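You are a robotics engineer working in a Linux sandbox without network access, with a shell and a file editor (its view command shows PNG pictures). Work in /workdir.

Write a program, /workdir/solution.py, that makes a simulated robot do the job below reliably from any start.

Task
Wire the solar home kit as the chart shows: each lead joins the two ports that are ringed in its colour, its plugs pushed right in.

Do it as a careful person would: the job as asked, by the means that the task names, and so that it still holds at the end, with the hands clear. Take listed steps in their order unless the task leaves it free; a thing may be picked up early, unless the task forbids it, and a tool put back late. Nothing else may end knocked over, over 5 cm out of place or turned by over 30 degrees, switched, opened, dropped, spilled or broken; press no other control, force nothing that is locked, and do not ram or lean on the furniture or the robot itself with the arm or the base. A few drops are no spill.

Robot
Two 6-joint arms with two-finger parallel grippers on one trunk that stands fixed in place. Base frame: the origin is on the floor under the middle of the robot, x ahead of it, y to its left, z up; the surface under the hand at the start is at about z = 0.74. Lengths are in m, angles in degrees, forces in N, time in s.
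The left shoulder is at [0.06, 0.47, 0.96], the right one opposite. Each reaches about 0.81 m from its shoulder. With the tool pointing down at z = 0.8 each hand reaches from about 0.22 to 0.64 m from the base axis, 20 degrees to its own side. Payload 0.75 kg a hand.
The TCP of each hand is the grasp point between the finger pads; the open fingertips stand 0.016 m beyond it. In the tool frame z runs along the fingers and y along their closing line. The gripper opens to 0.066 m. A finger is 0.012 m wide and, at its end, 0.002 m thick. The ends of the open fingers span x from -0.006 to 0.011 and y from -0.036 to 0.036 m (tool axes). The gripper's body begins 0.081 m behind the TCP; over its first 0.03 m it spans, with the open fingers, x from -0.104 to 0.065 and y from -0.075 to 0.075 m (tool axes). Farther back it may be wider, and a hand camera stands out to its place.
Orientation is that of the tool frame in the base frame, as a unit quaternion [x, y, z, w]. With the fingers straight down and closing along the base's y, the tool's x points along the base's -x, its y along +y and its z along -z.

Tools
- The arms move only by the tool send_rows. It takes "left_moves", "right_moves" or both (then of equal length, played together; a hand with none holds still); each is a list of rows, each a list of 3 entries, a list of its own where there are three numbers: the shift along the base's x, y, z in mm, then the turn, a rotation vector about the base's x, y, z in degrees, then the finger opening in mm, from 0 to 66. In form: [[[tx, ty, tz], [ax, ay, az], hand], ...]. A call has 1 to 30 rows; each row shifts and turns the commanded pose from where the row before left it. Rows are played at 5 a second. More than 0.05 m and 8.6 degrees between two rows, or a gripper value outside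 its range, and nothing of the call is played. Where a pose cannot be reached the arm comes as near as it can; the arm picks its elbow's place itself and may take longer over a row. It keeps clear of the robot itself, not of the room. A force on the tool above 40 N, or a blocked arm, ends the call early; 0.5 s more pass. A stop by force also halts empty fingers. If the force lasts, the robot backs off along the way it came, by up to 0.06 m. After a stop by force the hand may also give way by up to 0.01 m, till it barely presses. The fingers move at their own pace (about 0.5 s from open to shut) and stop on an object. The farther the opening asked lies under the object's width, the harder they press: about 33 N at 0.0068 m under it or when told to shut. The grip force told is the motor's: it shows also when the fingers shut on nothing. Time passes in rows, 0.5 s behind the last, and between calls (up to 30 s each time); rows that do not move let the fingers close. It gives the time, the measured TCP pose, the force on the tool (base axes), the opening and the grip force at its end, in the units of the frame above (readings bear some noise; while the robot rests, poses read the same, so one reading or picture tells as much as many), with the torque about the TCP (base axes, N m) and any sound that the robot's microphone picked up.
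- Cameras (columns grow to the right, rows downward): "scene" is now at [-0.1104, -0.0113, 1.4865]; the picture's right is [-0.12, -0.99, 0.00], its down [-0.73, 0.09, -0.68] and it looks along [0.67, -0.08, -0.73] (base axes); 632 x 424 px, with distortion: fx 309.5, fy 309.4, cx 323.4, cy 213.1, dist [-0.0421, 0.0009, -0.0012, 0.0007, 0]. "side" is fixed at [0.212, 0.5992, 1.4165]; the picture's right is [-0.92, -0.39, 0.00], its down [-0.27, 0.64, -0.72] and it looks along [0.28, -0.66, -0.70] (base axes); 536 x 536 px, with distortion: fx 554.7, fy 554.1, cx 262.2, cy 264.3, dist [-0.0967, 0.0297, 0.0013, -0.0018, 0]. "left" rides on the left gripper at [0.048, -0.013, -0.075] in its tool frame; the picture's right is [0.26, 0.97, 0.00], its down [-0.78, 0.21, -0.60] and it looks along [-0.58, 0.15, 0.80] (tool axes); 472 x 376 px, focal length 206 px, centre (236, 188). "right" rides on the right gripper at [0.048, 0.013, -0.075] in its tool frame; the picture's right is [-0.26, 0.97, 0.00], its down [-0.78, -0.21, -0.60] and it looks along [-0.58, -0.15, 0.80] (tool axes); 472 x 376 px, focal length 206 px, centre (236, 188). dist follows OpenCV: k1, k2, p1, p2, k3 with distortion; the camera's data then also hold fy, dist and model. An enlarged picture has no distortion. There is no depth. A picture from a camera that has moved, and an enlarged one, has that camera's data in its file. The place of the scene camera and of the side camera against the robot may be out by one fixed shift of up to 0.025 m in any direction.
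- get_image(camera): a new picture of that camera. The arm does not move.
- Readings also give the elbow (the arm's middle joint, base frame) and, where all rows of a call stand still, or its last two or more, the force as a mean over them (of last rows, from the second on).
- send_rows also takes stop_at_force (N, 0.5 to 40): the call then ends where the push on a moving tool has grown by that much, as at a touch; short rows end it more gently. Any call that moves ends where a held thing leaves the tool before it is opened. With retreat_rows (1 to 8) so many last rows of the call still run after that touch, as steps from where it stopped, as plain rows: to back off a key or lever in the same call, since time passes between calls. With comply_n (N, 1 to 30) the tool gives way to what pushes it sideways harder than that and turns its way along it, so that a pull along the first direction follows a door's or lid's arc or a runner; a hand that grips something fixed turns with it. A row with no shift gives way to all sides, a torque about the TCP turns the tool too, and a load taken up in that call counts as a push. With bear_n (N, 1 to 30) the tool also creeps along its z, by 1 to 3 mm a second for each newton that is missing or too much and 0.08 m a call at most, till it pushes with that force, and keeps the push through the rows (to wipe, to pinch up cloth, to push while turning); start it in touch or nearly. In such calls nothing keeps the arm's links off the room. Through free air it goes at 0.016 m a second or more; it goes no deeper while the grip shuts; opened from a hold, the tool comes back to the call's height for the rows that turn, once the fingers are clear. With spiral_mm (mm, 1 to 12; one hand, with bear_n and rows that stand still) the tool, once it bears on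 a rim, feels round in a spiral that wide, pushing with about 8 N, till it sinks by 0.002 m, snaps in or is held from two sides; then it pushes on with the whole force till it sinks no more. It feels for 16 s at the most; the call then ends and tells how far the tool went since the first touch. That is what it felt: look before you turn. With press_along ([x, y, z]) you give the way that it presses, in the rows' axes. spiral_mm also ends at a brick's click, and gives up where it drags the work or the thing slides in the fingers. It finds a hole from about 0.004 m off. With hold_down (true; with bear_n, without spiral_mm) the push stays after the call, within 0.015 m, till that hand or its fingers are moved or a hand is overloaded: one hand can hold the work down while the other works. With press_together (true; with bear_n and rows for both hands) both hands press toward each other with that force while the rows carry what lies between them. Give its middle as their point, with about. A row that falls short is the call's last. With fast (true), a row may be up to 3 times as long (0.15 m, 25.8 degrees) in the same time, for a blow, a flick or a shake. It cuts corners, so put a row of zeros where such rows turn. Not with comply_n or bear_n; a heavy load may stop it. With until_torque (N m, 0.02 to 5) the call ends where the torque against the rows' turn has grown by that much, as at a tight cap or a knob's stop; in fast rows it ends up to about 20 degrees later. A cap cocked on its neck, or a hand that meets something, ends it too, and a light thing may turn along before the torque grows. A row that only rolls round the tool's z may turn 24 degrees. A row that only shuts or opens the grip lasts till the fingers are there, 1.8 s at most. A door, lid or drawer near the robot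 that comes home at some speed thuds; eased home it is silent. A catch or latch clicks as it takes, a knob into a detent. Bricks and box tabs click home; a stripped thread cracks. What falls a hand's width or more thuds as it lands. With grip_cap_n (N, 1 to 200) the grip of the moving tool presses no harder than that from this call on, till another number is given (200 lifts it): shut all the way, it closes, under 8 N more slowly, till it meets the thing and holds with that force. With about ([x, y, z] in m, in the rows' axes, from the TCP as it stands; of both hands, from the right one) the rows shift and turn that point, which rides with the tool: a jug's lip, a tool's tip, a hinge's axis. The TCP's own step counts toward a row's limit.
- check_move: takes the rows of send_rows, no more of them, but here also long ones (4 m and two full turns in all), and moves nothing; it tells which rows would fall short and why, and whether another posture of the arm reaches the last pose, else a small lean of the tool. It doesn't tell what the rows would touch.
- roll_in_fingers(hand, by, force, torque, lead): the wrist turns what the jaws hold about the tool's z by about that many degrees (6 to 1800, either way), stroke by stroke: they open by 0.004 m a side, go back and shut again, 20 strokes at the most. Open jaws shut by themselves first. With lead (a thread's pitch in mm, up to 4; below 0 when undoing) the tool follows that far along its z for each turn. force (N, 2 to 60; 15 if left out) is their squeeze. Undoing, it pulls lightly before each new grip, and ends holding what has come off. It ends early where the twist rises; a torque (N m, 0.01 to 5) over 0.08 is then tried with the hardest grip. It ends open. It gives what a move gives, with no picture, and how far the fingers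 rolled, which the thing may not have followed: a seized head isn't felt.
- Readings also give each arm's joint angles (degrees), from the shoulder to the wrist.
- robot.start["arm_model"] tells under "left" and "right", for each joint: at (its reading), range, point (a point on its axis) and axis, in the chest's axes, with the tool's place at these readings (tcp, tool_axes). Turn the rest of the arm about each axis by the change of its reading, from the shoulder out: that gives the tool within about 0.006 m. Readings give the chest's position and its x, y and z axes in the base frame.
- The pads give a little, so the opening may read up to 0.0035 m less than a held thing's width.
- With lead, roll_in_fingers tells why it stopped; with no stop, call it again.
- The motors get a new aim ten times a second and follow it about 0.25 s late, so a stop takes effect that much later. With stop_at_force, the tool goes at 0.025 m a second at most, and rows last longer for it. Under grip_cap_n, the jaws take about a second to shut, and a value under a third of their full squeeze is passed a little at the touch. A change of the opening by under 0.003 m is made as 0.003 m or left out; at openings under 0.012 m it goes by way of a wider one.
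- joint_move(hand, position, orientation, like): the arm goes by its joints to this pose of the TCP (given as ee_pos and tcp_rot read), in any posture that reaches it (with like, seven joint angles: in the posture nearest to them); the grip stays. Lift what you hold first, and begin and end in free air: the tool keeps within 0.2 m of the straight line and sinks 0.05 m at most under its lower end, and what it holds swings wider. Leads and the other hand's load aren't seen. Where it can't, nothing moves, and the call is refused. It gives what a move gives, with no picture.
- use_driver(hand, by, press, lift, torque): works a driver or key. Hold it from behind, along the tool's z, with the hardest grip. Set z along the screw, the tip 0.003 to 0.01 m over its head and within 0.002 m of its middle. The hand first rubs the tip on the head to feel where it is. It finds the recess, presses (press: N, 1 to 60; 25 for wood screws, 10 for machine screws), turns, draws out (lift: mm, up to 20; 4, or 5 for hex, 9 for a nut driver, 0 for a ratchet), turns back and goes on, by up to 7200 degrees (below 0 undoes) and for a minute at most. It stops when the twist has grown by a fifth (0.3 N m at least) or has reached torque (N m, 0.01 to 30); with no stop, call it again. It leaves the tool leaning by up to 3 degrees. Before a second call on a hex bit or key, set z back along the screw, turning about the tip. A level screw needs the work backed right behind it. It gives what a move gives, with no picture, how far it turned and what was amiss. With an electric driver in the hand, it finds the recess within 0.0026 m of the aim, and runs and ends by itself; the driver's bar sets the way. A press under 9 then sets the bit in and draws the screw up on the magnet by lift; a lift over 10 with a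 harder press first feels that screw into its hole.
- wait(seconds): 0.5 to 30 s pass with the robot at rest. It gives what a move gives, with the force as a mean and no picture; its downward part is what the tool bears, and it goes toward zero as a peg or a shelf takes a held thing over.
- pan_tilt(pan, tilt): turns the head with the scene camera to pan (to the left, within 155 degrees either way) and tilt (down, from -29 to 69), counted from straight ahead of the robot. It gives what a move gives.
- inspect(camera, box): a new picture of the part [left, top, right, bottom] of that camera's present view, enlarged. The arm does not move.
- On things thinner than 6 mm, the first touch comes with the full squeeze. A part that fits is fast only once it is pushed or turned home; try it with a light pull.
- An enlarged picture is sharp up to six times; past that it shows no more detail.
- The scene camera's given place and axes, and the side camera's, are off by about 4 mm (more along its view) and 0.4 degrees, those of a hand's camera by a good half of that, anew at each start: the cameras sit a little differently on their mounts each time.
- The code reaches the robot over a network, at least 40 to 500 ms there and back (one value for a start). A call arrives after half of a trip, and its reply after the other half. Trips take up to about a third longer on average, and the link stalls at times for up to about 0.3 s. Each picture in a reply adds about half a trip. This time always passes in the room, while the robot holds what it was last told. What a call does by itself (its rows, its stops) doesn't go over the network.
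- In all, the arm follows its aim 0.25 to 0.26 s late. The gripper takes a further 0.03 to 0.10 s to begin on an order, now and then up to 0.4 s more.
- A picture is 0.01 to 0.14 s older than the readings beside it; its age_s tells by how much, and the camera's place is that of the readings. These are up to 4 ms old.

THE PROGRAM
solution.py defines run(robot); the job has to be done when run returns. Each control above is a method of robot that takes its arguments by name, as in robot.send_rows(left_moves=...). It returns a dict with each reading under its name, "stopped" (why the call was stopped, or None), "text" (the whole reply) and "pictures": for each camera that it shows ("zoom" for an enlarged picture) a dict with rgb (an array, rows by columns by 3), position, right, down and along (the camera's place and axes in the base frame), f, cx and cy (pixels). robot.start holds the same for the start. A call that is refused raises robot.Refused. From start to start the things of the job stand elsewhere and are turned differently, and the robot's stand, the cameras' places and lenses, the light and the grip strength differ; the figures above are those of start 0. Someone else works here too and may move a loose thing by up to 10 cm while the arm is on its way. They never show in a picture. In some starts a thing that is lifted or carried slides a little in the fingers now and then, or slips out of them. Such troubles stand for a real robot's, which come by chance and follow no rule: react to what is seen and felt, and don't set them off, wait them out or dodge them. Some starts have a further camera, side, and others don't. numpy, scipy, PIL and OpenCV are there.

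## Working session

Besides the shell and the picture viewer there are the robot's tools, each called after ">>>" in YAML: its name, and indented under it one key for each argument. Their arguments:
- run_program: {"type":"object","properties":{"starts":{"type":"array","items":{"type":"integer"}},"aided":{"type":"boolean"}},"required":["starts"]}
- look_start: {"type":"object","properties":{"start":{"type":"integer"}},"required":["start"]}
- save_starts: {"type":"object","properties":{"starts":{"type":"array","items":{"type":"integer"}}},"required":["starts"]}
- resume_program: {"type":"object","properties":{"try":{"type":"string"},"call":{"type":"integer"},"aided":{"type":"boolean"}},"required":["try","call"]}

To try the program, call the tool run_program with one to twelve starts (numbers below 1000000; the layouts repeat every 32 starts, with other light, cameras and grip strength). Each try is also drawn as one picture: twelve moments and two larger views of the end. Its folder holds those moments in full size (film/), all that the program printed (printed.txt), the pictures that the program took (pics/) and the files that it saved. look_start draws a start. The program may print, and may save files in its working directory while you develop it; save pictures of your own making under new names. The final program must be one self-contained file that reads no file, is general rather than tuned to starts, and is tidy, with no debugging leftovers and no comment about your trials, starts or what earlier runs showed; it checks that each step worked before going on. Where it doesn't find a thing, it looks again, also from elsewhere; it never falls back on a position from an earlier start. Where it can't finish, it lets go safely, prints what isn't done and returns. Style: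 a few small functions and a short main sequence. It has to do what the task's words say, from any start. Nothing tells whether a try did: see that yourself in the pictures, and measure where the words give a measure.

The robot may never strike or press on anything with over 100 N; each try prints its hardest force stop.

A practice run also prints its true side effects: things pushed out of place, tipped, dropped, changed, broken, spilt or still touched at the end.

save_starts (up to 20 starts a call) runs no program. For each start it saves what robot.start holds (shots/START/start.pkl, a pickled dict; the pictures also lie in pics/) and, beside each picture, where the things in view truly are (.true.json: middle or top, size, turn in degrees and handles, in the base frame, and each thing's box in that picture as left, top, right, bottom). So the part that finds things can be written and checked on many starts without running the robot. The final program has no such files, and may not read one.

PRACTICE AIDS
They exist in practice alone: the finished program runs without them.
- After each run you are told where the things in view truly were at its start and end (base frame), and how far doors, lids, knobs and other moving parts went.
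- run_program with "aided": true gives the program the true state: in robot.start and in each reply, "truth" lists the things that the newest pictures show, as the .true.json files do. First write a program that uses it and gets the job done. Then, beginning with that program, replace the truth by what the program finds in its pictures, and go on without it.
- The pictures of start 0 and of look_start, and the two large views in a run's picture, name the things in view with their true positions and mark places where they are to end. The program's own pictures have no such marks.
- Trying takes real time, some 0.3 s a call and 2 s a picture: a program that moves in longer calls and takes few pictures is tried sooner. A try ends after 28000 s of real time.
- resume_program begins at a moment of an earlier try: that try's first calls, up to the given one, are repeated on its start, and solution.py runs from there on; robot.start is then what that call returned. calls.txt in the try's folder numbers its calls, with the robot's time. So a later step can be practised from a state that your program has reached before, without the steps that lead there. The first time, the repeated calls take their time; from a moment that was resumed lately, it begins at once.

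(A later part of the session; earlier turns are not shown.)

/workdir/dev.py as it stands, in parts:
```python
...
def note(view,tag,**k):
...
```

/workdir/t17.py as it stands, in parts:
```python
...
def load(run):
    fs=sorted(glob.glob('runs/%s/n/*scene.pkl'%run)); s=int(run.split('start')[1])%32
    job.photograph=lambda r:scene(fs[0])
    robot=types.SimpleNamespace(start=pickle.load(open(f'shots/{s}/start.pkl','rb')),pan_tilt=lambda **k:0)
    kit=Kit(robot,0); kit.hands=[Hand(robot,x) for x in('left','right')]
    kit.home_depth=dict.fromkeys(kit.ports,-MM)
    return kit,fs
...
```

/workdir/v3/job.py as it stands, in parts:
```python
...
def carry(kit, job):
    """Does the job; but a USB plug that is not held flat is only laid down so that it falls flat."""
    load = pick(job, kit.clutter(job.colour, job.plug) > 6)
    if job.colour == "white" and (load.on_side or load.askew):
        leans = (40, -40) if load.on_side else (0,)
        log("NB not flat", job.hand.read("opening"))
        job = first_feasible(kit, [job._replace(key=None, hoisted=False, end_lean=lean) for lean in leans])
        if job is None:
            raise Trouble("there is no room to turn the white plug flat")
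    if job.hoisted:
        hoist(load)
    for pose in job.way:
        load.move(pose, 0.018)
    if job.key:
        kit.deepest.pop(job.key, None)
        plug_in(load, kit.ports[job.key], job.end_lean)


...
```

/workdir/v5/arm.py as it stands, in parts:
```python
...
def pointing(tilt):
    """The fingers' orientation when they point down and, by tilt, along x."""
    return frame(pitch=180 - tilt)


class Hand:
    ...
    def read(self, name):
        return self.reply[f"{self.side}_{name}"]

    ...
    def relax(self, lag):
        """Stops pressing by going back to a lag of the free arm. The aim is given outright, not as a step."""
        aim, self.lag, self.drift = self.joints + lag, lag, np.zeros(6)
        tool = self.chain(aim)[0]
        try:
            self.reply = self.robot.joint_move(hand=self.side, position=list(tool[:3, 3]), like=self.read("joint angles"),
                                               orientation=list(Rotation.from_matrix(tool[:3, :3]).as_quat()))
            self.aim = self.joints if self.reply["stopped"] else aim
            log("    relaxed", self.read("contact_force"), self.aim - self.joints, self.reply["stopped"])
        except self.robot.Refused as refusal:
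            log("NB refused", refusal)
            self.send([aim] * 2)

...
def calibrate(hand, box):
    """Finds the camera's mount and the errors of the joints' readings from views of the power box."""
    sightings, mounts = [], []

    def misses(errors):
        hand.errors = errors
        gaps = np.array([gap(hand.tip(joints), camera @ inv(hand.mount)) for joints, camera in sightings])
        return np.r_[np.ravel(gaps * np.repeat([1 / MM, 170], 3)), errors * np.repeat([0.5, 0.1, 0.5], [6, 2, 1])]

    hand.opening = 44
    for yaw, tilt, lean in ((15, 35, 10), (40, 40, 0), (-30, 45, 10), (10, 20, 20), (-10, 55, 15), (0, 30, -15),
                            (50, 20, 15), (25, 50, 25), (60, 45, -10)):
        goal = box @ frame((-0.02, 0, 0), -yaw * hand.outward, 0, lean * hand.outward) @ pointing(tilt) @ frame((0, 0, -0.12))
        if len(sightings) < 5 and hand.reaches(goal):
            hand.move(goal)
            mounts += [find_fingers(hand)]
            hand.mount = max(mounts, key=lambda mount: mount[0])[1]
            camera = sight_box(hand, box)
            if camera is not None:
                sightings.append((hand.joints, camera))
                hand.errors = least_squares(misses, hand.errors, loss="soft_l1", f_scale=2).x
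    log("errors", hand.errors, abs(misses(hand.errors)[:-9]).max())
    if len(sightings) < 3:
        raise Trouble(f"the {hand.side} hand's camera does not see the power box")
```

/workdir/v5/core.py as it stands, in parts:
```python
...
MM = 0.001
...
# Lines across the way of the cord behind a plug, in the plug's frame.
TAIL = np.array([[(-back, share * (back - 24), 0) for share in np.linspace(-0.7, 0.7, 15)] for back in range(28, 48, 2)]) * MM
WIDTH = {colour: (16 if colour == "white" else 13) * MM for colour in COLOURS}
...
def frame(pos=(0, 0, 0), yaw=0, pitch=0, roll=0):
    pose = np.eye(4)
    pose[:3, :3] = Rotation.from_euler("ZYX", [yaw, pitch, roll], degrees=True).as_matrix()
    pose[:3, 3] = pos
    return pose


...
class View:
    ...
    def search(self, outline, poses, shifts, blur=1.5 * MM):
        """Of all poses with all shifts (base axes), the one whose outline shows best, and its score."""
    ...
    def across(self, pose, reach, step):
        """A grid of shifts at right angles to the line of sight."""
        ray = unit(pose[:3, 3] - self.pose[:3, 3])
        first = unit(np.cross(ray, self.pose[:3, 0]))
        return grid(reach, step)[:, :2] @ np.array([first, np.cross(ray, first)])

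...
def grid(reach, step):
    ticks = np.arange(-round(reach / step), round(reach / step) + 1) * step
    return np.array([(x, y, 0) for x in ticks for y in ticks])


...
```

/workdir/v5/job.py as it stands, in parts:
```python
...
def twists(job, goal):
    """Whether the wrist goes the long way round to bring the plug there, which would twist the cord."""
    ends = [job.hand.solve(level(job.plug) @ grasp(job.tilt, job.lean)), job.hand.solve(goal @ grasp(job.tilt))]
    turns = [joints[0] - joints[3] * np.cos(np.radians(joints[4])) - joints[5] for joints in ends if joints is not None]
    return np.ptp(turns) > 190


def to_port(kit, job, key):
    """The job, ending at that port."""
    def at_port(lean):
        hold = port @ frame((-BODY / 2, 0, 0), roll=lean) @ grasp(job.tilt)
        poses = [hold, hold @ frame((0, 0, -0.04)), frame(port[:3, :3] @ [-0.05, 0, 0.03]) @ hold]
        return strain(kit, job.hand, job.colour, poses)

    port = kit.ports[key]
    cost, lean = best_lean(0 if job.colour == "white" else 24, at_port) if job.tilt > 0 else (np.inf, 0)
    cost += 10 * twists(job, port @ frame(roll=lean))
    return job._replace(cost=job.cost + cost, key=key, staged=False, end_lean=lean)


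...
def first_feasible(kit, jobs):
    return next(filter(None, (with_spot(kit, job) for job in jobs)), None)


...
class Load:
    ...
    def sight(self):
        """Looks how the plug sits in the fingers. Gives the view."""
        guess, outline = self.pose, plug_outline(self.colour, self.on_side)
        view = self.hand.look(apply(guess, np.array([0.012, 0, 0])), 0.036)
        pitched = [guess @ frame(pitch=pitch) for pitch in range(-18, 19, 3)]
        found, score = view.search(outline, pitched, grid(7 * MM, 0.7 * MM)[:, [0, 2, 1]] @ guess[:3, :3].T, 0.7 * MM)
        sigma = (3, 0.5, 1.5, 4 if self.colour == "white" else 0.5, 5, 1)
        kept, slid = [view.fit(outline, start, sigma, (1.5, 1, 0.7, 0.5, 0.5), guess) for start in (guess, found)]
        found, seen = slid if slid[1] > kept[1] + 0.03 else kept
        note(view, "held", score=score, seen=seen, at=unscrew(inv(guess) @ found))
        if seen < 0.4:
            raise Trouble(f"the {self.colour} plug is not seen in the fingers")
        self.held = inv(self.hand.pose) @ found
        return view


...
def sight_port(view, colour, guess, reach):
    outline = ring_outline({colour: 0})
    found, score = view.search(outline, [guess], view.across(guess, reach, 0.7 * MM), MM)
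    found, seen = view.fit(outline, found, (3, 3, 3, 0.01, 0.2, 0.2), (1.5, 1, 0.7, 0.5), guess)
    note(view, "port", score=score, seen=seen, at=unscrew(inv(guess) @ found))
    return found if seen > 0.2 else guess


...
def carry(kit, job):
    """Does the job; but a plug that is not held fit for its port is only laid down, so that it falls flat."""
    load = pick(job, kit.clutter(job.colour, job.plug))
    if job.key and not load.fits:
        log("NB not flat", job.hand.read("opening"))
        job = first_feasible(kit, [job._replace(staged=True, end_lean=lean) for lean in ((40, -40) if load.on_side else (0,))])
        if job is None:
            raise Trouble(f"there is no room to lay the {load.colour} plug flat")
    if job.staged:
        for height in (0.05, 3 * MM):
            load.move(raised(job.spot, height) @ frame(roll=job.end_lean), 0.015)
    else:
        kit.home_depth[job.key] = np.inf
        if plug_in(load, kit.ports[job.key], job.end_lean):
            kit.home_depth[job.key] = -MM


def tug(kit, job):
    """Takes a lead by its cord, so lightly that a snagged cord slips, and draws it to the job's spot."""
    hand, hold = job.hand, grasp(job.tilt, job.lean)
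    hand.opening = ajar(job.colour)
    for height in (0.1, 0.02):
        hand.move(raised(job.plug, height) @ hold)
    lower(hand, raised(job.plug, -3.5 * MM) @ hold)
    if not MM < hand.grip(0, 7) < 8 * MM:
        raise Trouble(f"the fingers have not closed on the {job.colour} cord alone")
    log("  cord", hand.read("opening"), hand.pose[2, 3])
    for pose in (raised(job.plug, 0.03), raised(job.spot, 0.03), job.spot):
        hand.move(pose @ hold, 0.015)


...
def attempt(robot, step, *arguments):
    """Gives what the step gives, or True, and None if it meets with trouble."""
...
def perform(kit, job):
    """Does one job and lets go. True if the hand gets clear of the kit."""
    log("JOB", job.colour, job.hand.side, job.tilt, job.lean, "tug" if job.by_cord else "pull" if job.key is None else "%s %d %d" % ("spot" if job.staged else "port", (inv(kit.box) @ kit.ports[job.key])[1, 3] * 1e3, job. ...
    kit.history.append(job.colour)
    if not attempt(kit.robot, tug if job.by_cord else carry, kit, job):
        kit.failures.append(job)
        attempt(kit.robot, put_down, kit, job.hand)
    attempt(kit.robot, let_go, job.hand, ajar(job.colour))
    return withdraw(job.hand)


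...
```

```bash
cd /workdir && cat t37.py; python3 t37.py 'runs/03[678]*' 2>&1 | tail -30; python3 t38.py 'runs/03[678]*' 2>&1 | tail -30
```

```text
import sys,glob,re,collections,numpy as np
np.set_printoptions(precision=1,suppress=True,linewidth=200)
R=[]
for n,d in enumerate(sorted(sum([glob.glob(g) for g in sys.argv[1:]],[]))):
    for j in open(d+'/dev.txt').read().split('\nJOB ')[1:]:
        w=j.split('\n')[0].split()
        z=[float(x) for x in re.findall(r'_plug .*z=(\S+)',j)]
        for p in j.split('  push 0 ')[1:2]:
            s=re.findall(r'(?:^|push \d+ )\[(.*?)\] \[(.*?)\] (\w+)',p)
            m=np.array([[float(x) for x in a.split()] for a,_,_ in s]); F=np.array([[float(x) for x in b.split(',')] for _,b,_ in s])
            R.append(dict(run=d[5:],c=w[0],side=w[1],tilt=int(w[2]),z=z[-1],m=m,F=F,ok=s[-1][2]=='True',n=len(s),w=w))
pc=lambda x:np.percentile(x,[5,25,50,75,95])
for c in ('yellow','red','blue','green','white'):
  for side in ('left','right'):
    r=[x for x in R if x['c']==c and x['side']==side and x['n']>3]
    if len(r)>2: print(c,side,len(r),'ok',sum(x['ok'] for x in r),'y',pc([x['m'][1:-1,1].mean() for x in r]),'z',pc([x['m'][1:-1,2].mean() for x in r]),'Fz',pc([x['F'][-2,2] for x in r]),'F',pc([3*x['n']-3 for x in r]),'x',pc([x['m'][-1,0] for x in r if x['ok']]))
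r=[x for x in R if x['n']>3 and x['z']<752]
for lo,hi in((700,742.5),(742.5,743.5),(743.5,744.5),(744.5,745.5),(745.5,752)):
    q=[x for x in r if lo<=x['z']<hi]; print(lo,hi,len(q),'z',pc([x['m'][1:-1,2].mean() for x in q]),'Fz',pc([x['F'][-2,2] for x in q]),'F',pc([3*x['n']-3 for x in q]))
for x in R:
    if not x['ok']: print(x['run'],*x['w'],x['z'],x['m'][0,:3],x['m'][-1,:3],x['F'][-1])
white left 4 ok 3 y [-0.3 -0.1  0.   0.2  0.3] z [-1.  -0.5 -0.1  0.   0.2] Fz [-3.1  0.4  2.3  2.8  3.1] F [18.  18.  21.  24.8 26.5] x [ 8.5  9.2 10.1 10.3 10.5]
white right 39 ok 31 y [-0.3  0.1  0.5  0.8  1.6] z [-1.2 -0.4 -0.2  0.2  1. ] Fz [-5.9 -1.1  0.6  3.2 10.3] F [12.  15.  18.  21.  24.3] x [ 7.3  9.4  9.7 10.4 11.3]
700 742.5 7 z [-1.  -0.7 -0.1  0.2  0.4] Fz [-8.9 -3.6 -2.   2.8  3.9] F [12.  13.5 21.  21.  27.3]
742.5 743.5 19 z [-1.  -0.3 -0.1  0.3  0.9] Fz [-6.6 -1.6  2.9  4.   6.6] F [12.  15.  15.  21.  27.3]
743.5 744.5 55 z [-1.  -0.3  0.2  0.5  1. ] Fz [-5.8 -1.4  1.8  4.5  7.8] F [12. 15. 18. 21. 24.]
744.5 745.5 52 z [-1.1 -0.3  0.   0.6  1.1] Fz [-4.9 -0.8  2.6  4.6  6.8] F [12.  15.  18.  21.  25.3]
745.5 752 69 z [-0.5 -0.2  0.3  0.7  1.3] Fz [-4.5 -0.1  1.9  5.   8.6] F [12. 15. 18. 21. 27.]
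036_start110 white right 30 0 port -283 0 c8.6 746.75 [-2.6  1.5 -0.8] [ 0.6 -0.3 -1.8] [-10.6  14.9   1.2]
036_start110 red left 20 0 port 33 -16 c4.4 744.41 [ 0.6 -0.1 -0.7] [ 7.4 -0.1  0.7] [-21.2  12.6  -1.2]
036_start111 white left 20 -8 port -66 0 c8.7 745.03 [ 2.8  0.7 -0. ] [17.7 -0.7 13.8] [-6.9  9.1  0.1]
036_start111 red left 20 0 port 32 0 c1.2 743.58 [-1.9 -1.3  1. ] [ 1.9 -0.4 -2.4] [-15.4  -1.4  -7.3]
036_start113 white right 20 16 port -282 0 c3.1 743.98 [-0.3  1.1  0.9] [ 5.1  0.3 -0.3] [-0.1 -0.8  0.9]
036_start117 yellow left 30 0 port 66 -24 c5.6 744.79 [-1.  -0.3  0.4] [ 1.3 -0.7 -1.1] [-15.6   4.   -1. ]
036_start120 white right 20 0 port -282 0 c4.2 743.25 [-0.6  0.8 -0.2] [ 0.7  1.2 -0.2] [-11.9  11.    9.5]
036_start120 green right 10 0 port -212 0 c13.4 740.3 [ 1.3 -2.  -2.1] [10.1  0.2 -0.6] [-22.6  11.7 -14. ]
036_start123 blue right 10 24 port -134 0 c6.3 743.45 [ 1.7  1.  -0.2] [16.3  0.4  2.5] [-33.3  -4.5   3.4]
036_start99 white right 20 0 port -65 0 c4.2 743.45 [ 0.5  2.2 -0.3] [-0.1 -3.6 -4.4] [-3.3  6.6 -6.5]
036_start99 yellow left 30 0 port 65 -24 c5.4 744.45 [-0.8 -2.1 -2.2] [ 0.3  6.2 -4.5] [ -2.6 -11.5  -6.1]
037_start113 white right 20 16 port -282 0 c3.1 745.37 [-1.5 -1.  -1.5] [-1.1 -0.1 -1.2] [-14.1   8.3  -1.1]
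037_start113 yellow left 20 0 port 275 0 c1.1 747.11 [ 1.4  0.5 -1.6] [ 1.4  1.8 -3.8] [-9.  -9.8 -2.6]
037_start120 blue right 30 0 port 0 0 c12.2 745.27 [ 1.1  0.  -0.9] [ 8.9 -0.6 -0.3] [-24.8 -11.4 -13.1]
037_start120 red left 20 0 port 33 -16 c3.3 745.12 [-0.3 -0.5 -0.2] [ 5.6 -1.7  0.1] [-22.6  13.4  -3.1]
037_start123 blue right 10 24 port -134 0 c5.9 744.33 [2.2 0.5 0.3] [14.6 -0.   1.8] [-26.1   1.7   2.3]
037_start123 yellow right 30 8 port 66 16 c8.6 747.98 [1.4 0.2 0.3] [12.2  0.1  0.8] [-1.1 -2.7  2.9]
038_start128 blue right 10 8 port -135 0 c5.1 746.02 [ 1.6  0.3 -1.5] [8.8 0.5 0.4] [-25.1  -7.2  -9.8]
038_start129 white right 10 8 port -283 0 c4.8 746.61 [1.  0.2 0.9] [ 3.3  1.5 -1.1] [-1.9 -0.7  0.3]
038_start129 blue right 10 0 port -135 0 c4.7 745.5 [ 0.8 -0.9 -1.3] [ 1.  -4.2 -2.5] [-9.4 -4.6  0.5]
038_start130 white right 20 0 port -66 0 c6.4 749.87 [-0.3  2.   0.7] [ 1.3  0.7 -0.1] [-11.3   2.6   2.6]
038_start130 blue right 10 24 port -135 0 c6.6 744.88 [2.1 0.1 0.4] [14.3 -0.2  1.4] [-26.   -1.4  -0.2]
038_start132 white right 10 0 port -282 0 c3.4 745.49 [ 2.1 -0.8 -1.3] [5.3 0.9 0.7] [-1.5 -1.8  0.2]
037_start113 yellow left 20 0 port 275 0 g [-2.8 -0.2 -0.3] | [ 1.4  0.5 -1.6 -2.3 -0.6 -0. ] [ 1.2  2.4 -2.2] [ 1.6  2.6 -2.3] [ 1.3  2.  -2.7] [ 1.4  1.8 -3.8] 12 1.4
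037_start113 yellow left 20 0 port 275 0 g [-1.2  0.1 -0. ] | [ 0.2 -0.5 -0.6 -0.9 -0.8 -0.2] [-0.1  2.3 -1.6] [ 0.1  2.2 -1.2] [ 0.1  2.8 -1.6] [ 0.4  2.4 -1.3] 12 0.4
037_start120 blue right 30 0 port 0 0 g [-2.2 -0.3 -0.4] | [ 1.1  0.  -0.9 -0.1 -2.3 -1.1] [ 0.9 -1.5 -4.3] [ 2.2 -0.7 -3.2] [ 3.1 -0.6 -2.6] [ 3.6 -0.8 -2.6] 30 8.9
037_start120 red left 20 0 port 33 -16 g [-3.  -0.1 -0.2] | [-0.3 -0.5 -0.2  0.5 -0.8  0.1] [ 0.1 -0.9 -0.7] [ 2.4 -0.4  0.4] [ 2.7 -0.9 -0. ] [ 2.7 -1.3  0.3] 24 5.6
037_start120 red left 20 0 port 33 -16 g [-1.6 -0.2  0.6] | [-0.8  0.4 -3.6 -1.1 -0.3 -0.3] [-1.4 -0.8  0.9] [ 1.2 -0.7  1.2] [ 0.9 -0.6  0.5] [ 1.8 -1.   0.8] 24 4.8
037_start123 blue right 10 24 port -134 0 g [-1.6 -0.3  0.6] | [ 2.2  0.5  0.3 -0.4 -1.7  0.1] [ 3.   0.8 -0.1] [4.4 0.2 1. ] [ 5.7 -0.1  1.6] [6.1 0.2 1. ] 24 14.6
037_start123 yellow right 30 8 port 66 16 g [-2.3 -0.  -0.1] | [ 1.4  0.2  0.3 -0.3 -1.5  0.7] [2.4 0.2 0.6] [ 4.7 -0.1  1.2] [ 4.8 -0.2  0.7] [ 5.6 -0.3  1.1] 27 12.2
038_start128 blue right 10 8 port -135 0 g [-2.5 -0.4 -0.5] | [ 1.6  0.3 -1.5 -0.4 -0.3  0.4] [ 1.4  0.7 -2.1] [ 1.3  1.  -1.7] [3.8 0.4 0. ] [ 4.2  0.4 -0.4] 30 8.8
038_start129 white right 10 8 port -283 0 g [-1.6  0.5  0.5] | [ 1.   0.2  0.9  1.5 -0.3  0.1] [2.9 1.3 0.5] [3.2 1.3 0.2] [ 3.6  1.7 -0.3] [ 4.3  1.6 -0.9] 21 3.3
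038_start129 blue right 10 0 port -135 0 g [-1.3  0.1  0.6] | [ 0.1  1.  -1.   0.7  0.1 -0.2] [ 0.5  0.5 -0.9] [ 0.4  0.4 -1.4] [ 0.8  0.4 -0.9] [ 1.2  0.7 -0.9] 12 1.2
038_start130 white right 20 0 port -66 0 g [-2.3  0.6 -0.5] | [-0.3  2.   0.7 -0.1  1.  -0. ] [-0.2  1.7 -0.1] [-0.4  2.1 -0.7] [ 0.3  1.5 -0.7] [ 1.3  0.7 -0.1] 12 1.3
038_start130 white right 20 0 port -66 0 g [-3.   0.3 -0.4] | [-0.9  2.   0.2 -0.3 -0.1  0.2] [-1.3  2.2 -0.9] [-1.1  1.9 -1.2] [-0.1  2.  -0.2] [ 0.6  0.6 -0.6] 12 0.6
038_start130 white right 20 0 port -66 0 g [-2.5  0.4  0.5] | [-1.1  1.5 -0.2 -0.4 -0.1  0.3] [-0.8  2.4  0.1] [0.9 1.2 0.4] [ 0.9  1.4 -0.3] [ 0.7  1.7 -0.2] 12 0.7
038_start130 white right 20 0 port -66 0 g [-2.3 -0.5 -0.4] | [-0.4  1.9  0.1  0.3 -0.2  0.3] [0.8 1.1 0.8] [1.5 0.5 0.6] [1.3 0.8 0.7] [ 1.1  0.5 -0.3] 12 1.1
038_start130 blue right 10 24 port -135 0 g [-2.9 -0.3 -0.3] | [ 2.1  0.1  0.4 -0.3 -1.7  0.2] [ 3.8 -0.   0.6] [5.2 0.1 0.4] [5.7 0.2 0.3] [6.4 0.5 0.9] 24 14.3
038_start132 white right 10 0 port -282 0 g [-1.7 -0.9  0.2] | [ 2.1 -0.8 -1.3  1.8 -2.5  0.7] [ 2.9 -0.4  0.7] [4.3 1.1 0.5] [4.4 0.5 0. ] [ 4.7  0.5 -0.2] 21 5.3
max lat
   0 1.5 155 fail 8 jump [0.1 0.4 0.7 1.1 2. ] F 16.5
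   1.5 2 43 fail 8 jump [0.2 0.5 1.  1.5 3.6] F 18.8
   2 2.5 20 fail 7 jump [0.4 0.8 1.2 1.8 2.8] F 20.3
   2.5 3 5 fail 1 jump [0.2 0.3 1.5 1.7 2.4] F 23.2
   3 3.5 3 fail 3 jump [2.1 2.5 3.  3.6 4.2] F 0.0
   3.5 19 4 fail 4 jump [2.4 3.3 3.8 4.3 5.3] F 0.0
max lat early
   0 1.5 172 fail 12 jump [0.1 0.4 0.7 1.1 2. ] F 16.7
   1.5 2 33 fail 6 jump [0.3 0.6 1.2 1.5 2.8] F 18.8
   2 2.5 15 fail 6 jump [0.6 0.9 1.5 2.3 3.5] F 21.7
   2.5 3 3 fail 0 jump [0.3 0.9 1.5 2.  2.4] F 21.0
   3 3.5 3 fail 3 jump [2.1 2.5 3.  3.6 4.2] F 0.0
   3.5 19 4 fail 4 jump [2.4 3.3 3.8 4.3 5.3] F 0.0
```

```bash
cd /workdir && python3 - <<'P'
import re
def sub(f,a,b):
    s=open(f).read(); assert s.count(a)==1,(f,a,s.count(a)); open(f,'w').write(s.replace(a,b))
sub('core.py','''TAIL = np.array([[(-back, share * (back - 24), 0) for share in np.linspace(-0.7, 0.7, 15)] for back in range(28, 48, 2)]) * MM''',
'''TAIL = MM * np.array([[(-back, share * (back - 24), 0) for share in np.linspace(-0.7, 0.7, 15)]
                      for back in range(28, 48, 2)])''')
sub('arm.py','''        except self.robot.Refused as refusal:
            log("NB refused", refusal)''','''        except self.robot.Refused:
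            log("NB refused")''')
sub('arm.py','''        goal = box @ frame((-0.02, 0, 0), -yaw * hand.outward, 0, lean * hand.outward) @ pointing(tilt) @ frame((0, 0, -0.12))
''','''        bearing = frame((-0.02, 0, 0), -yaw * hand.outward, 0, lean * hand.outward)
        goal = box @ bearing @ pointing(tilt) @ frame((0, 0, -0.12))
''')
sub('job.py','''        found, score = view.search(outline, pitched, grid(7 * MM, 0.7 * MM)[:, [0, 2, 1]] @ guess[:3, :3].T, 0.7 * MM)''',
'''        found = view.search(outline, pitched, grid(7 * MM, 0.7 * MM)[:, [0, 2, 1]] @ guess[:3, :3].T, 0.7 * MM)[0]''')
sub('job.py','note(view, "held", score=score, seen','note(view, "held", seen')
sub('job.py','''    found, score = view.search(outline, [guess], view.across(guess, reach, 0.7 * MM), MM)''','''    found = view.search(outline, [guess], view.across(guess, reach, 0.7 * MM), MM)[0]''')
sub('job.py','note(view, "port", score=score, seen','note(view, "port", seen')
sub('job.py','''        job = first_feasible(kit, [job._replace(staged=True, end_lean=lean) for lean in ((40, -40) if load.on_side else (0,))])''',
'''        leans = (40, -40) if load.on_side else (0,)
        job = first_feasible(kit, [job._replace(staged=True, end_lean=lean) for lean in leans])''')
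sub('job.py','def tug(kit, job):','def tug(job):')
sub('job.py','''    if not attempt(kit.robot, tug if job.by_cord else carry, kit, job):''','''    if not (attempt(kit.robot, tug, job) if job.by_cord else attempt(kit.robot, carry, kit, job)):''')
sub('job.py','''    cost += 10 * twists(job, port @ frame(roll=lean))''','''    cost += 10 * twists(job, port @ frame(roll=lean)) + max(0, 20 - job.tilt) / 10''')
P
./final.sh && python3 lint.py && ./build.sh arm.py job.py
```

```text
1200 solution.py
172:        warmth = np.log((r + 20) / (b + 20)) + np.clip((least - 190) / 150, 0, 0.2)
173:        return least / 120 if flat else 0.9 * np.log(least + 20) + 3 * np.minimum(warmth - np.median(warmth), 0.1)
175:        return -np.log(top + 20)
unused top ['run']
long plug_outline 27
undefined []
long lines []
```

>>> run_program:
  starts: [150,157,159,133,134,135,136,137,138,140,144,146]

```text
start 150: the program ran to its end; ended at 807 s after 699 calls; force stops 0; side effects: none; picture: runs/039_start150/film.png
truly, at the start (base frame, m): yellow test lead middle [0.378, 0.109, 0.743]; yellow plug middle [0.376, 0.279, 0.746], turned 1.0 degrees; yellow plug middle [0.379, -0.062, 0.746], turned -179.0 degrees; red test lead middle [0.317, 0.074, 0.743]; red plug middle [0.324, 0.245, 0.746], turned -3.0 degrees; red plug middle [0.308, -0.096, 0.746], turned 177.0 degrees; blue test lead middle [0.418, 0.038, 0.743]; blue plug middle [0.417, 0.208, 0.746], turned 0.0 degrees; blue plug middle [0.417, -0.133, 0.746], turned -180.0 degrees; green test lead middle [0.362, 0.028, 0.743]; green plug middle [0.368, 0.198, 0.746], turned -2.0 degrees; green plug middle [0.356, -0.143, 0.746], turned 178.0 degrees; white test lead middle [0.448, 0.083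, 0.743]; white plug middle [0.447, 0.253, 0.746], turned 0.0 degrees; white plug middle [0.447, -0.088, 0.746], turned -180.0 degrees; wiring chart middle [0.682, 0.1, 0.904], turned -85.0 degrees
truly, at the end (base frame, m): yellow test lead middle [0.384, 0.211, 0.756]; yellow plug middle [0.43, 0.334, 0.771], turned -55.0 degrees; yellow plug middle [0.487, 0.134, 0.773], turned -90.0 degrees; red test lead middle [0.394, 0.156, 0.756]; red plug middle [0.48, 0.221, 0.771], turned -83.0 degrees; red plug middle [0.488, 0.101, 0.772], turned -90.0 degrees; blue test lead middle [0.398, 0.011, 0.756]; blue plug middle [0.488, 0.068, 0.772], turned -91.0 degrees; blue plug middle [0.483, -0.066, 0.772], turned -96.0 degrees; green test lead middle [0.393, -0.04, 0.759]; green plug middle [0.488, 0.035, 0.772], turned -90.0 degrees; green plug middle [0.466, -0.141, 0.772], turned -110.0 degrees; white test lead middle [0.399, -0.083, 0.757]; white plug middle [0.487, 0.002, 0.772], turned -91.0 degrees; white plug middle [0.426, -0.207, 0.772], turned -128.0 degrees; lantern cell middle [0.302, -0.53, 0.756], turned -90.0 degrees
truly, parts that move: white flat box right front ear turns from 90 (shut) to 0 (open) degrees: -0 at the start, -0 to -0 on the way, -0 at the end
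something keeps the fingers off the plug
something keeps the fingers off the plug
the fingers have not closed on the blue plug alone

start 157: the program ran to its end; ended at 779 s after 684 calls; force stops 0; side effects: none; picture: runs/039_start157/film.png
truly, at the start (base frame, m): yellow test lead middle [0.386, 0.062, 0.743]; yellow plug middle [0.387, 0.233, 0.746], turned 0.0 degrees; yellow plug middle [0.384, -0.108, 0.746], turned 180.0 degrees; red test lead middle [0.326, 0.115, 0.743]; red plug middle [0.321, 0.286, 0.746], turned 0.0 degrees; red plug middle [0.335, -0.055, 0.746], turned -176.0 degrees; blue test lead middle [0.417, 0.003, 0.743]; blue plug middle [0.416, 0.174, 0.746], turned 0.0 degrees; blue plug middle [0.417, -0.167, 0.746], turned -180.0 degrees; green test lead middle [0.323, -0.065, 0.743]; green plug middle [0.355, 0.103, 0.746], turned -11.0 degrees; green plug middle [0.289, -0.232, 0.746], turned 169.0 degrees; white test lead middle [0.459, 0.008, 0.743]; white plug middle [0.463, 0.178, 0.746], turned -2.0 degrees; white plug middle [0.453, -0.163, 0.746], turned 178.0 degrees; wiring chart middle [0.684, 0.047, 0.904], turned -90.0 degrees
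truly, at the end (base frame, m): yellow test lead middle [0.383, 0.165, 0.756]; yellow plug middle [0.43, 0.284, 0.772], turned -55.0 degrees; yellow plug middle [0.488, 0.084, 0.772], turned -90.0 degrees; red test lead middle [0.395, 0.107, 0.756]; red plug middle [0.481, 0.171, 0.772], turned -82.0 degrees; red plug middle [0.488, 0.051, 0.772], turned -90.0 degrees; blue test lead middle [0.396, -0.048, 0.758]; blue plug middle [0.488, 0.017, 0.772], turned -90.0 degrees; blue plug middle [0.483, -0.116, 0.771], turned -95.0 degrees; green test lead middle [0.402, -0.074, 0.759]; green plug middle [0.488, -0.015, 0.772], turned -90.0 degrees; green plug middle [0.466, -0.19, 0.772], turned -111.0 degrees; white test lead middle [0.384, -0.129, 0.756]; white plug middle [0.487, -0.049, 0.773], turned -90.0 degrees; white plug middle [0.425, -0.257, 0.772], turned -128.0 degrees; lantern cell middle [0.301, -0.581, 0.756], turned -90.0 degrees
truly, parts that move: white flat box right front ear turns from 90 (shut) to 0 (open) degrees: -0 at the start, -0 to -0 on the way, -0 at the end

start 159: the program ran to its end; ended at 735 s after 663 calls; force stops 0; side effects: none; picture: runs/039_start159/film.png
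truly, at the start (base frame, m): yellow test lead middle [0.401, 0.07, 0.743]; yellow plug middle [0.422, 0.239, 0.746], turned -7.0 degrees; yellow plug middle [0.379, -0.099, 0.746], turned 173.0 degrees; red test lead middle [0.321, 0.129, 0.743]; red plug middle [0.31, 0.299, 0.746], turned 3.0 degrees; red plug middle [0.33, -0.041, 0.746], turned -177.0 degrees; blue test lead middle [0.412, -0.052, 0.743]; blue plug middle [0.425, 0.119, 0.746], turned -5.0 degrees; blue plug middle [0.398, -0.222, 0.746], turned 176.0 degrees; green test lead middle [0.357, -0.014, 0.743]; green plug middle [0.353, 0.156, 0.746], turned 1.0 degrees; green plug middle [0.36, -0.185, 0.746], turned -179.0 degrees; white test lead middle [0.46, 0.029, 0.743]; white plug middle [0.468, 0.199, 0.746], turned -3.0 degrees; white plug middle [0.451, -0.142, 0.746], turned 177.0 degrees; wiring chart middle [0.692, 0.06, 0.904], turned -92.0 degrees
truly, at the end (base frame, m): yellow test lead middle [0.384, 0.161, 0.755]; yellow plug middle [0.43, 0.284, 0.771], turned -55.0 degrees; yellow plug middle [0.488, 0.083, 0.772], turned -90.0 degrees; red test lead middle [0.395, 0.106, 0.756]; red plug middle [0.481, 0.171, 0.771], turned -82.0 degrees; red plug middle [0.488, 0.05, 0.772], turned -90.0 degrees; blue test lead middle [0.397, -0.04, 0.757]; blue plug middle [0.488, 0.018, 0.772], turned -90.0 degrees; blue plug middle [0.482, -0.116, 0.772], turned -96.0 degrees; green test lead middle [0.393, -0.091, 0.758]; green plug middle [0.488, -0.015, 0.771], turned -90.0 degrees; green plug middle [0.465, -0.191, 0.772], turned -109.0 degrees; white test lead middle [0.406, -0.133, 0.756]; white plug middle [0.487, -0.049, 0.772], turned -90.0 degrees; white plug middle [0.425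, -0.257, 0.772], turned -128.0 degrees; lantern cell middle [0.301, -0.581, 0.756], turned -90.0 degrees
truly, parts that move: white flat box right front ear turns from 90 (shut) to 0 (open) degrees: -0 at the start, -0 to -0 on the way, -0 at the end

start 133: the program ran to its end; ended at 876 s after 657 calls; force stops 0; side effects: none; picture: runs/039_start133/film.png
truly, at the start (base frame, m): yellow test lead middle [0.395, 0.053, 0.743]; yellow plug middle [0.406, 0.223, 0.746], turned -4.0 degrees; yellow plug middle [0.383, -0.117, 0.746], turned 176.0 degrees; red test lead middle [0.299, 0.014, 0.743]; red plug middle [0.288, 0.184, 0.746], turned 4.0 degrees; red plug middle [0.309, -0.157, 0.746], turned -176.0 degrees; blue test lead middle [0.421, -0.108, 0.743]; blue plug middle [0.466, 0.057, 0.746], turned -14.0 degrees; blue plug middle [0.374, -0.272, 0.746], turned 164.0 degrees; green test lead middle [0.358, -0.016, 0.743]; green plug middle [0.35, 0.154, 0.746], turned 3.0 degrees; green plug middle [0.366, -0.187, 0.746], turned -177.0 degrees; white test lead middle [0.438, 0.052, 0.743]; white plug middle [0.442, 0.222, 0.746], turned -1.0 degrees; white plug middle [0.437, -0.119, 0.746], turned -178.0 degrees; wiring chart middle [0.681, 0.0, 0.904], turned -90.0 degrees
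truly, at the end (base frame, m): yellow test lead middle [0.384, 0.162, 0.756]; yellow plug middle [0.43, 0.284, 0.772], turned -55.0 degrees; yellow plug middle [0.488, 0.084, 0.772], turned -90.0 degrees; red test lead middle [0.395, 0.106, 0.757]; red plug middle [0.481, 0.171, 0.772], turned -82.0 degrees; red plug middle [0.488, 0.051, 0.772], turned -90.0 degrees; blue test lead middle [0.397, -0.041, 0.757]; blue plug middle [0.488, 0.018, 0.772], turned -90.0 degrees; blue plug middle [0.483, -0.116, 0.772], turned -96.0 degrees; green test lead middle [0.393, -0.09, 0.759]; green plug middle [0.488, -0.015, 0.772], turned -90.0 degrees; green plug middle [0.466, -0.19, 0.772], turned -110.0 degrees; white test lead middle [0.385, -0.127, 0.756]; white plug middle [0.487, -0.048, 0.772], turned -90.0 degrees; white plug middle [0.426, -0.257, 0.772], turned -128.0 degrees; lantern cell middle [0.302, -0.58, 0.756], turned -90.0 degrees

start 134: the program ran to its end; ended at 965 s after 654 calls; force stops 0; side effects: none; picture: runs/039_start134/film.png
truly, at the start (base frame, m): yellow test lead middle [0.395, 0.12, 0.743]; yellow plug middle [0.397, 0.291, 0.746], turned -1.0 degrees; yellow plug middle [0.391, -0.051, 0.746], turned 179.0 degrees; red test lead middle [0.327, 0.074, 0.743]; red plug middle [0.327, 0.245, 0.746], turned 0.0 degrees; red plug middle [0.326, -0.097, 0.746], turned 180.0 degrees; blue test lead middle [0.43, 0.031, 0.743]; blue plug middle [0.418, 0.201, 0.746], turned 4.0 degrees; blue plug middle [0.44, -0.14, 0.746], turned -176.0 degrees; green test lead middle [0.365, -0.011, 0.743]; green plug middle [0.347, 0.158, 0.746], turned 6.0 degrees; green plug middle [0.382, -0.181, 0.746], turned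 -174.0 degrees; white test lead middle [0.458, 0.095, 0.743]; white plug middle [0.466, 0.265, 0.746], turned -3.0 degrees; white plug middle [0.449, -0.075, 0.746], turned 177.0 degrees; wiring chart middle [0.68, 0.103, 0.904], turned -85.0 degrees
truly, at the end (base frame, m): yellow test lead middle [0.384, 0.212, 0.756]; yellow plug middle [0.43, 0.335, 0.772], turned -55.0 degrees; yellow plug middle [0.488, 0.134, 0.772], turned -90.0 degrees; red test lead middle [0.395, 0.156, 0.757]; red plug middle [0.481, 0.221, 0.772], turned -83.0 degrees; red plug middle [0.488, 0.101, 0.772], turned -90.0 degrees; blue test lead middle [0.397, 0.01, 0.756]; blue plug middle [0.488, 0.068, 0.772], turned -90.0 degrees; blue plug middle [0.483, -0.066, 0.772], turned -97.0 degrees; green test lead middle [0.393, -0.04, 0.76]; green plug middle [0.488, 0.035, 0.772], turned -90.0 degrees; green plug middle [0.466, -0.141, 0.772], turned -110.0 degrees; white test lead middle [0.388, -0.074, 0.756]; white plug middle [0.487, 0.002, 0.772], turned -90.0 degrees; white plug middle [0.426, -0.207, 0.772], turned -128.0 degrees; lantern cell middle [0.302, -0.53, 0.756], turned -90.0 degrees
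truly, parts that move: white flat box right front ear turns from 90 (shut) to 0 (open) degrees: -0 at the start, -0 to -0 on the way, -0 at the end

start 135: the program ran to its end; ended at 801 s after 605 calls; force stops 0; side effects: none; picture: runs/039_start135/film.png
truly, at the start (base frame, m): yellow test lead middle [0.404, 0.062, 0.743]; yellow plug middle [0.426, 0.231, 0.746], turned -6.0 degrees; yellow plug middle [0.382, -0.107, 0.746], turned 175.0 degrees; red test lead middle [0.297, 0.109, 0.743]; red plug middle [0.3, 0.28, 0.746], turned -1.0 degrees; red plug middle [0.295, -0.061, 0.746], turned 180.0 degrees; blue test lead middle [0.408, -0.031, 0.743]; blue plug middle [0.407, 0.14, 0.746], turned 0.0 degrees; blue plug middle [0.406, -0.202, 0.746], turned 180.0 degrees; green test lead middle [0.324, -0.052, 0.743]; green plug middle [0.34, 0.117, 0.746], turned -11.0 degrees; green plug middle [0.332, -0.222, 0.746], turned -174.0 degrees; white test lead middle [0.456, 0.039, 0.743]; white plug middle [0.461, 0.21, 0.746], turned -2.0 degrees; white plug middle [0.45, -0.131, 0.746], turned 178.0 degrees; wiring chart middle [0.698, 0.01, 0.904], turned -89.0 degrees
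truly, at the end (base frame, m): yellow test lead middle [0.384, 0.161, 0.755]; yellow plug middle [0.43, 0.284, 0.771], turned -55.0 degrees; yellow plug middle [0.488, 0.084, 0.772], turned -90.0 degrees; red test lead middle [0.395, 0.106, 0.756]; red plug middle [0.481, 0.171, 0.771], turned -82.0 degrees; red plug middle [0.488, 0.051, 0.772], turned -90.0 degrees; blue test lead middle [0.417, -0.019, 0.759]; blue plug middle [0.488, 0.017, 0.772], turned -90.0 degrees; blue plug middle [0.483, -0.116, 0.772], turned -79.0 degrees; green test lead middle [0.393, -0.091, 0.761]; green plug middle [0.488, -0.016, 0.772], turned -90.0 degrees; green plug middle [0.465, -0.191, 0.773], turned -109.0 degrees; white test lead middle [0.385, -0.128, 0.756]; white plug middle [0.488, -0.049, 0.772], turned -90.0 degrees; white plug middle [0.425, -0.257, 0.772], turned -128.0 degrees; lantern cell middle [0.301, -0.581, 0.756], turned -90.0 degrees
truly, parts that move: white flat box right front ear turns from 90 (shut) to 0 (open) degrees: -0 at the start, -0 to -0 on the way, -0 at the end

start 136: the program ran to its end; ended at 844 s after 732 calls; force stops 0; side effects: none; picture: runs/039_start136/film.png
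truly, at the start (base frame, m): yellow test lead middle [0.373, 0.053, 0.743]; yellow plug middle [0.37, 0.224, 0.746], turned 1.0 degrees; yellow plug middle [0.376, -0.117, 0.746], turned -179.0 degrees; red test lead middle [0.323, 0.116, 0.743]; red plug middle [0.32, 0.286, 0.746], turned 3.0 degrees; red plug middle [0.306, -0.054, 0.746], turned 170.0 degrees; blue test lead middle [0.408, -0.027, 0.743]; blue plug middle [0.418, 0.143, 0.746], turned -4.0 degrees; blue plug middle [0.397, -0.198, 0.746], turned 176.0 degrees; green test lead middle [0.345, -0.077, 0.743]; green plug middle [0.342, 0.094, 0.746], turned 2.0 degrees; green plug middle [0.346, -0.247, 0.746], turned -179.0 degrees; white test lead middle [0.444, 0.055, 0.743]; white plug middle [0.451, 0.225, 0.746], turned -3.0 degrees; white plug middle [0.436, -0.116, 0.746], turned 177.0 degrees; wiring chart middle [0.666, -0.11, 0.904], turned -96.0 degrees
truly, at the end (base frame, m): yellow test lead middle [0.384, 0.161, 0.756]; yellow plug middle [0.43, 0.285, 0.772], turned -55.0 degrees; yellow plug middle [0.487, 0.084, 0.772], turned -90.0 degrees; red test lead middle [0.395, 0.106, 0.756]; red plug middle [0.481, 0.171, 0.772], turned -82.0 degrees; red plug middle [0.488, 0.051, 0.772], turned -90.0 degrees; blue test lead middle [0.397, -0.038, 0.756]; blue plug middle [0.487, 0.018, 0.772], turned -91.0 degrees; blue plug middle [0.483, -0.116, 0.772], turned -96.0 degrees; green test lead middle [0.393, -0.09, 0.759]; green plug middle [0.487, -0.015, 0.772], turned -90.0 degrees; green plug middle [0.466, -0.19, 0.772], turned -110.0 degrees; white test lead middle [0.384, -0.127, 0.756]; white plug middle [0.488, -0.049, 0.772], turned -90.0 degrees; white plug middle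 [0.425, -0.256, 0.772], turned -129.0 degrees; lantern cell middle [0.302, -0.58, 0.756], turned -90.0 degrees

start 137: the program ran to its end; ended at 815 s after 691 calls; force stops 0; side effects: none; picture: runs/039_start137/film.png
truly, at the start (base frame, m): yellow test lead middle [0.396, 0.096, 0.743]; yellow plug middle [0.391, 0.266, 0.746], turned 1.0 degrees; yellow plug middle [0.399, -0.075, 0.746], turned -178.0 degrees; red test lead middle [0.325, 0.1, 0.744]; red plug middle [0.341, 0.268, 0.746], turned -13.0 degrees; red plug middle [0.333, -0.069, 0.746], turned -180.0 degrees; blue test lead middle [0.414, -0.056, 0.743]; blue plug middle [0.419, 0.115, 0.746], turned -2.0 degrees; blue plug middle [0.407, -0.227, 0.746], turned 178.0 degrees; green test lead middle [0.329, 0.007, 0.743]; green plug middle [0.357, 0.173, 0.746], turned -2.0 degrees; green plug middle [0.308, -0.161, 0.746], turned 177.0 degrees; white test lead middle [0.458, 0.048, 0.743]; white plug middle [0.448, 0.218, 0.746], turned 3.0 degrees; white plug middle [0.467, -0.122, 0.746], turned -177.0 degrees; wiring chart middle [0.691, -0.018, 0.904], turned -91.0 degrees
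truly, at the end (base frame, m): yellow test lead middle [0.384, 0.161, 0.756]; yellow plug middle [0.43, 0.284, 0.771], turned -56.0 degrees; yellow plug middle [0.488, 0.084, 0.772], turned -90.0 degrees; red test lead middle [0.395, 0.107, 0.758]; red plug middle [0.481, 0.171, 0.773], turned -83.0 degrees; red plug middle [0.488, 0.051, 0.772], turned -90.0 degrees; blue test lead middle [0.401, -0.056, 0.764]; blue plug middle [0.483, -0.116, 0.772], turned -96.0 degrees; blue plug middle [0.488, 0.017, 0.772], turned -90.0 degrees; green test lead middle [0.394, -0.09, 0.759]; green plug middle [0.488, -0.016, 0.773], turned -90.0 degrees; green plug middle [0.465, -0.191, 0.772], turned -110.0 degrees; white test lead middle [0.384, -0.129, 0.755]; white plug middle [0.487, -0.049, 0.772], turned -90.0 degrees; white plug middle [0.425, -0.257, 0.772], turned -128.0 degrees; lantern cell middle [0.301, -0.581, 0.756], turned -90.0 degrees
truly, parts that move: white flat box right front ear turns from 90 (shut) to 0 (open) degrees: -0 at the start, -0 to -0 on the way, -0 at the end
the blue plug does not lie as it seemed to

start 138: the program ran to its end; ended at 870 s after 698 calls; force stops 0; side effects: none; picture: runs/039_start138/film.png
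truly, at the start (base frame, m): yellow test lead middle [0.368, 0.11, 0.743]; yellow plug middle [0.364, 0.28, 0.746], turned 1.0 degrees; yellow plug middle [0.371, -0.061, 0.746], turned -179.0 degrees; red test lead middle [0.3, 0.037, 0.743]; red plug middle [0.299, 0.207, 0.746], turned 0.0 degrees; red plug middle [0.3, -0.134, 0.746], turned -180.0 degrees; blue test lead middle [0.415, -0.052, 0.743]; blue plug middle [0.421, 0.118, 0.746], turned -2.0 degrees; blue plug middle [0.408, -0.223, 0.746], turned 178.0 degrees; green test lead middle [0.362, -0.126, 0.743]; green plug middle [0.348, 0.044, 0.746], turned 5.0 degrees; green plug middle [0.376, -0.296, 0.746], turned -175.0 degrees; white test lead middle [0.435, 0.054, 0.743]; white plug middle [0.427, 0.224, 0.746], turned 2.0 degrees; white plug middle [0.442, -0.117, 0.746], turned -178.0 degrees; wiring chart middle [0.693, -0.054, 0.904], turned -90.0 degrees
truly, at the end (base frame, m): yellow test lead middle [0.384, 0.162, 0.757]; yellow plug middle [0.43, 0.285, 0.773], turned -56.0 degrees; yellow plug middle [0.488, 0.084, 0.772], turned -90.0 degrees; red test lead middle [0.395, 0.106, 0.757]; red plug middle [0.481, 0.171, 0.772], turned -82.0 degrees; red plug middle [0.488, 0.051, 0.772], turned -90.0 degrees; blue test lead middle [0.398, -0.039, 0.757]; blue plug middle [0.488, 0.018, 0.772], turned -90.0 degrees; blue plug middle [0.483, -0.116, 0.772], turned -95.0 degrees; green test lead middle [0.393, -0.09, 0.758]; green plug middle [0.487, -0.015, 0.772], turned -90.0 degrees; green plug middle [0.465, -0.191, 0.772], turned -110.0 degrees; white test lead middle [0.384, -0.129, 0.756]; white plug middle [0.487, -0.049, 0.772], turned -90.0 degrees; white plug middle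 [0.426, -0.257, 0.772], turned -128.0 degrees; lantern cell middle [0.302, -0.58, 0.756], turned -90.0 degrees

start 140: the program ran to its end; ended at 1085 s after 757 calls; force stops 0; side effects: none; picture: runs/039_start140/film.png
truly, at the start (base frame, m): yellow test lead middle [0.382, 0.073, 0.743]; yellow plug middle [0.366, 0.242, 0.746], turned 7.0 degrees; yellow plug middle [0.389, -0.097, 0.746], turned 178.0 degrees; red test lead middle [0.293, -0.03, 0.743]; red plug middle [0.302, 0.14, 0.746], turned -3.0 degrees; red plug middle [0.282, -0.201, 0.746], turned 177.0 degrees; blue test lead middle [0.411, 0.004, 0.743]; blue plug middle [0.416, 0.175, 0.746], turned -4.0 degrees; blue plug middle [0.4, -0.166, 0.746], turned 172.0 degrees; green test lead middle [0.365, -0.086, 0.743]; green plug middle [0.363, 0.085, 0.746], turned 0.0 degrees; green plug middle [0.365, -0.257, 0.746], turned -180.0 degrees; white test lead middle [0.464, 0.058, 0.743]; white plug middle [0.465, 0.228, 0.746], turned 0.0 degrees; white plug middle [0.463, -0.113, 0.746], turned 180.0 degrees; wiring chart middle [0.666, 0.012, 0.904], turned -90.0 degrees
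truly, at the end (base frame, m): yellow test lead middle [0.384, 0.161, 0.756]; yellow plug middle [0.43, 0.284, 0.772], turned -55.0 degrees; yellow plug middle [0.488, 0.084, 0.772], turned -90.0 degrees; red test lead middle [0.395, 0.106, 0.756]; red plug middle [0.481, 0.171, 0.772], turned -82.0 degrees; red plug middle [0.488, 0.05, 0.772], turned -90.0 degrees; blue test lead middle [0.397, -0.04, 0.757]; blue plug middle [0.488, 0.018, 0.772], turned -91.0 degrees; blue plug middle [0.483, -0.116, 0.772], turned -95.0 degrees; green test lead middle [0.393, -0.09, 0.759]; green plug middle [0.488, -0.016, 0.772], turned -90.0 degrees; green plug middle [0.466, -0.191, 0.772], turned -110.0 degrees; white test lead middle [0.385, -0.127, 0.756]; white plug middle [0.487, -0.049, 0.772], turned -90.0 degrees; white plug middle [0.425, -0.257, 0.772], turned -128.0 degrees; lantern cell middle [0.301, -0.581, 0.756], turned -90.0 degrees

start 144: the program ran to its end; ended at 917 s after 672 calls; force stops 0; side effects: none; picture: runs/039_start144/film.png
truly, at the start (base frame, m): yellow test lead middle [0.436, 0.111, 0.744]; yellow plug middle [0.41, 0.271, 0.746], turned -13.0 degrees; yellow plug middle [0.47, -0.042, 0.746], turned 165.0 degrees; red test lead middle [0.304, 0.042, 0.743]; red plug middle [0.292, 0.212, 0.746], turned 5.0 degrees; red plug middle [0.313, -0.128, 0.746], turned -176.0 degrees; blue test lead middle [0.386, 0.077, 0.743]; blue plug middle [0.363, 0.246, 0.746], turned 7.0 degrees; blue plug middle [0.407, -0.093, 0.746], turned -173.0 degrees; green test lead middle [0.331, -0.047, 0.743]; green plug middle [0.291, 0.119, 0.746], turned 13.0 degrees; green plug middle [0.37, -0.214, 0.746], turned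 -167.0 degrees; white test lead middle [0.449, 0.033, 0.743]; white plug middle [0.447, 0.203, 0.746], turned 2.0 degrees; white plug middle [0.447, -0.138, 0.746], turned -180.0 degrees; wiring chart middle [0.668, 0.062, 0.904], turned -89.0 degrees
truly, at the end (base frame, m): yellow test lead middle [0.384, 0.161, 0.761]; yellow plug middle [0.43, 0.284, 0.772], turned 137.0 degrees; yellow plug middle [0.488, 0.083, 0.772], turned -42.0 degrees; red test lead middle [0.395, 0.106, 0.756]; red plug middle [0.481, 0.171, 0.772], turned -82.0 degrees; red plug middle [0.488, 0.05, 0.772], turned -90.0 degrees; blue test lead middle [0.401, -0.027, 0.758]; blue plug middle [0.488, 0.018, 0.772], turned -90.0 degrees; blue plug middle [0.483, -0.116, 0.772], turned -97.0 degrees; green test lead middle [0.394, -0.09, 0.758]; green plug middle [0.488, -0.016, 0.772], turned -90.0 degrees; green plug middle [0.466, -0.191, 0.772], turned -110.0 degrees; white test lead middle [0.386, -0.125, 0.755]; white plug middle [0.487, -0.049, 0.772], turned -90.0 degrees; white plug middle [0.426, -0.257, 0.772], turned -128.0 degrees; lantern cell middle [0.301, -0.581, 0.756], turned -90.0 degrees
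truly, parts that move: white flat box right front ear turns from 90 (shut) to 0 (open) degrees: -0 at the start, -0 to -0 on the way, -0 at the end

start 146: the program ran to its end; ended at 757 s after 647 calls; force stops 0; side effects: none; picture: runs/039_start146/film.png
truly, at the start (base frame, m): yellow test lead middle [0.372, -0.045, 0.743]; yellow plug middle [0.371, 0.125, 0.746], turned 1.0 degrees; yellow plug middle [0.373, -0.215, 0.746], turned -180.0 degrees; red test lead middle [0.293, 0.002, 0.743]; red plug middle [0.291, 0.173, 0.746], turned 0.0 degrees; red plug middle [0.293, -0.168, 0.746], turned -180.0 degrees; blue test lead middle [0.411, -0.117, 0.743]; blue plug middle [0.414, 0.054, 0.746], turned -1.0 degrees; blue plug middle [0.406, -0.288, 0.746], turned 179.0 degrees; green test lead middle [0.385, -0.207, 0.743]; green plug middle [0.351, -0.04, 0.746], turned 18.0 degrees; green plug middle [0.404, -0.376, 0.746], turned -172.0 degrees; white test lead middle [0.439, -0.048, 0.743]; white plug middle [0.435, 0.122, 0.746], turned 1.0 degrees; white plug middle [0.441, -0.219, 0.746], turned -179.0 degrees; wiring chart middle [0.682, -0.136, 0.904], turned -90.0 degrees
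truly, at the end (base frame, m): yellow test lead middle [0.384, 0.061, 0.755]; yellow plug middle [0.43, 0.184, 0.772], turned -55.0 degrees; yellow plug middle [0.488, -0.017, 0.771], turned -90.0 degrees; red test lead middle [0.394, 0.005, 0.757]; red plug middle [0.481, 0.071, 0.771], turned -82.0 degrees; red plug middle [0.487, -0.05, 0.772], turned -89.0 degrees; blue test lead middle [0.397, -0.142, 0.758]; blue plug middle [0.488, -0.083, 0.773], turned -89.0 degrees; blue plug middle [0.482, -0.216, 0.772], turned -95.0 degrees; green test lead middle [0.393, -0.19, 0.759]; green plug middle [0.488, -0.116, 0.772], turned -90.0 degrees; green plug middle [0.466, -0.291, 0.772], turned -110.0 degrees; white test lead middle [0.387, -0.224, 0.758]; white plug middle [0.488, -0.149, 0.772], turned -90.0 degrees; white plug middle [0.425, -0.357, 0.772], turned -128.0 degrees; lantern cell middle [0.301, -0.681, 0.756], turned -90.0 degrees
truly, parts that move: white flat box right front ear turns from 90 (shut) to 0 (open) degrees: -0 at the start, -0 to -0 on the way, -0 at the end
something holds the left hand back
```

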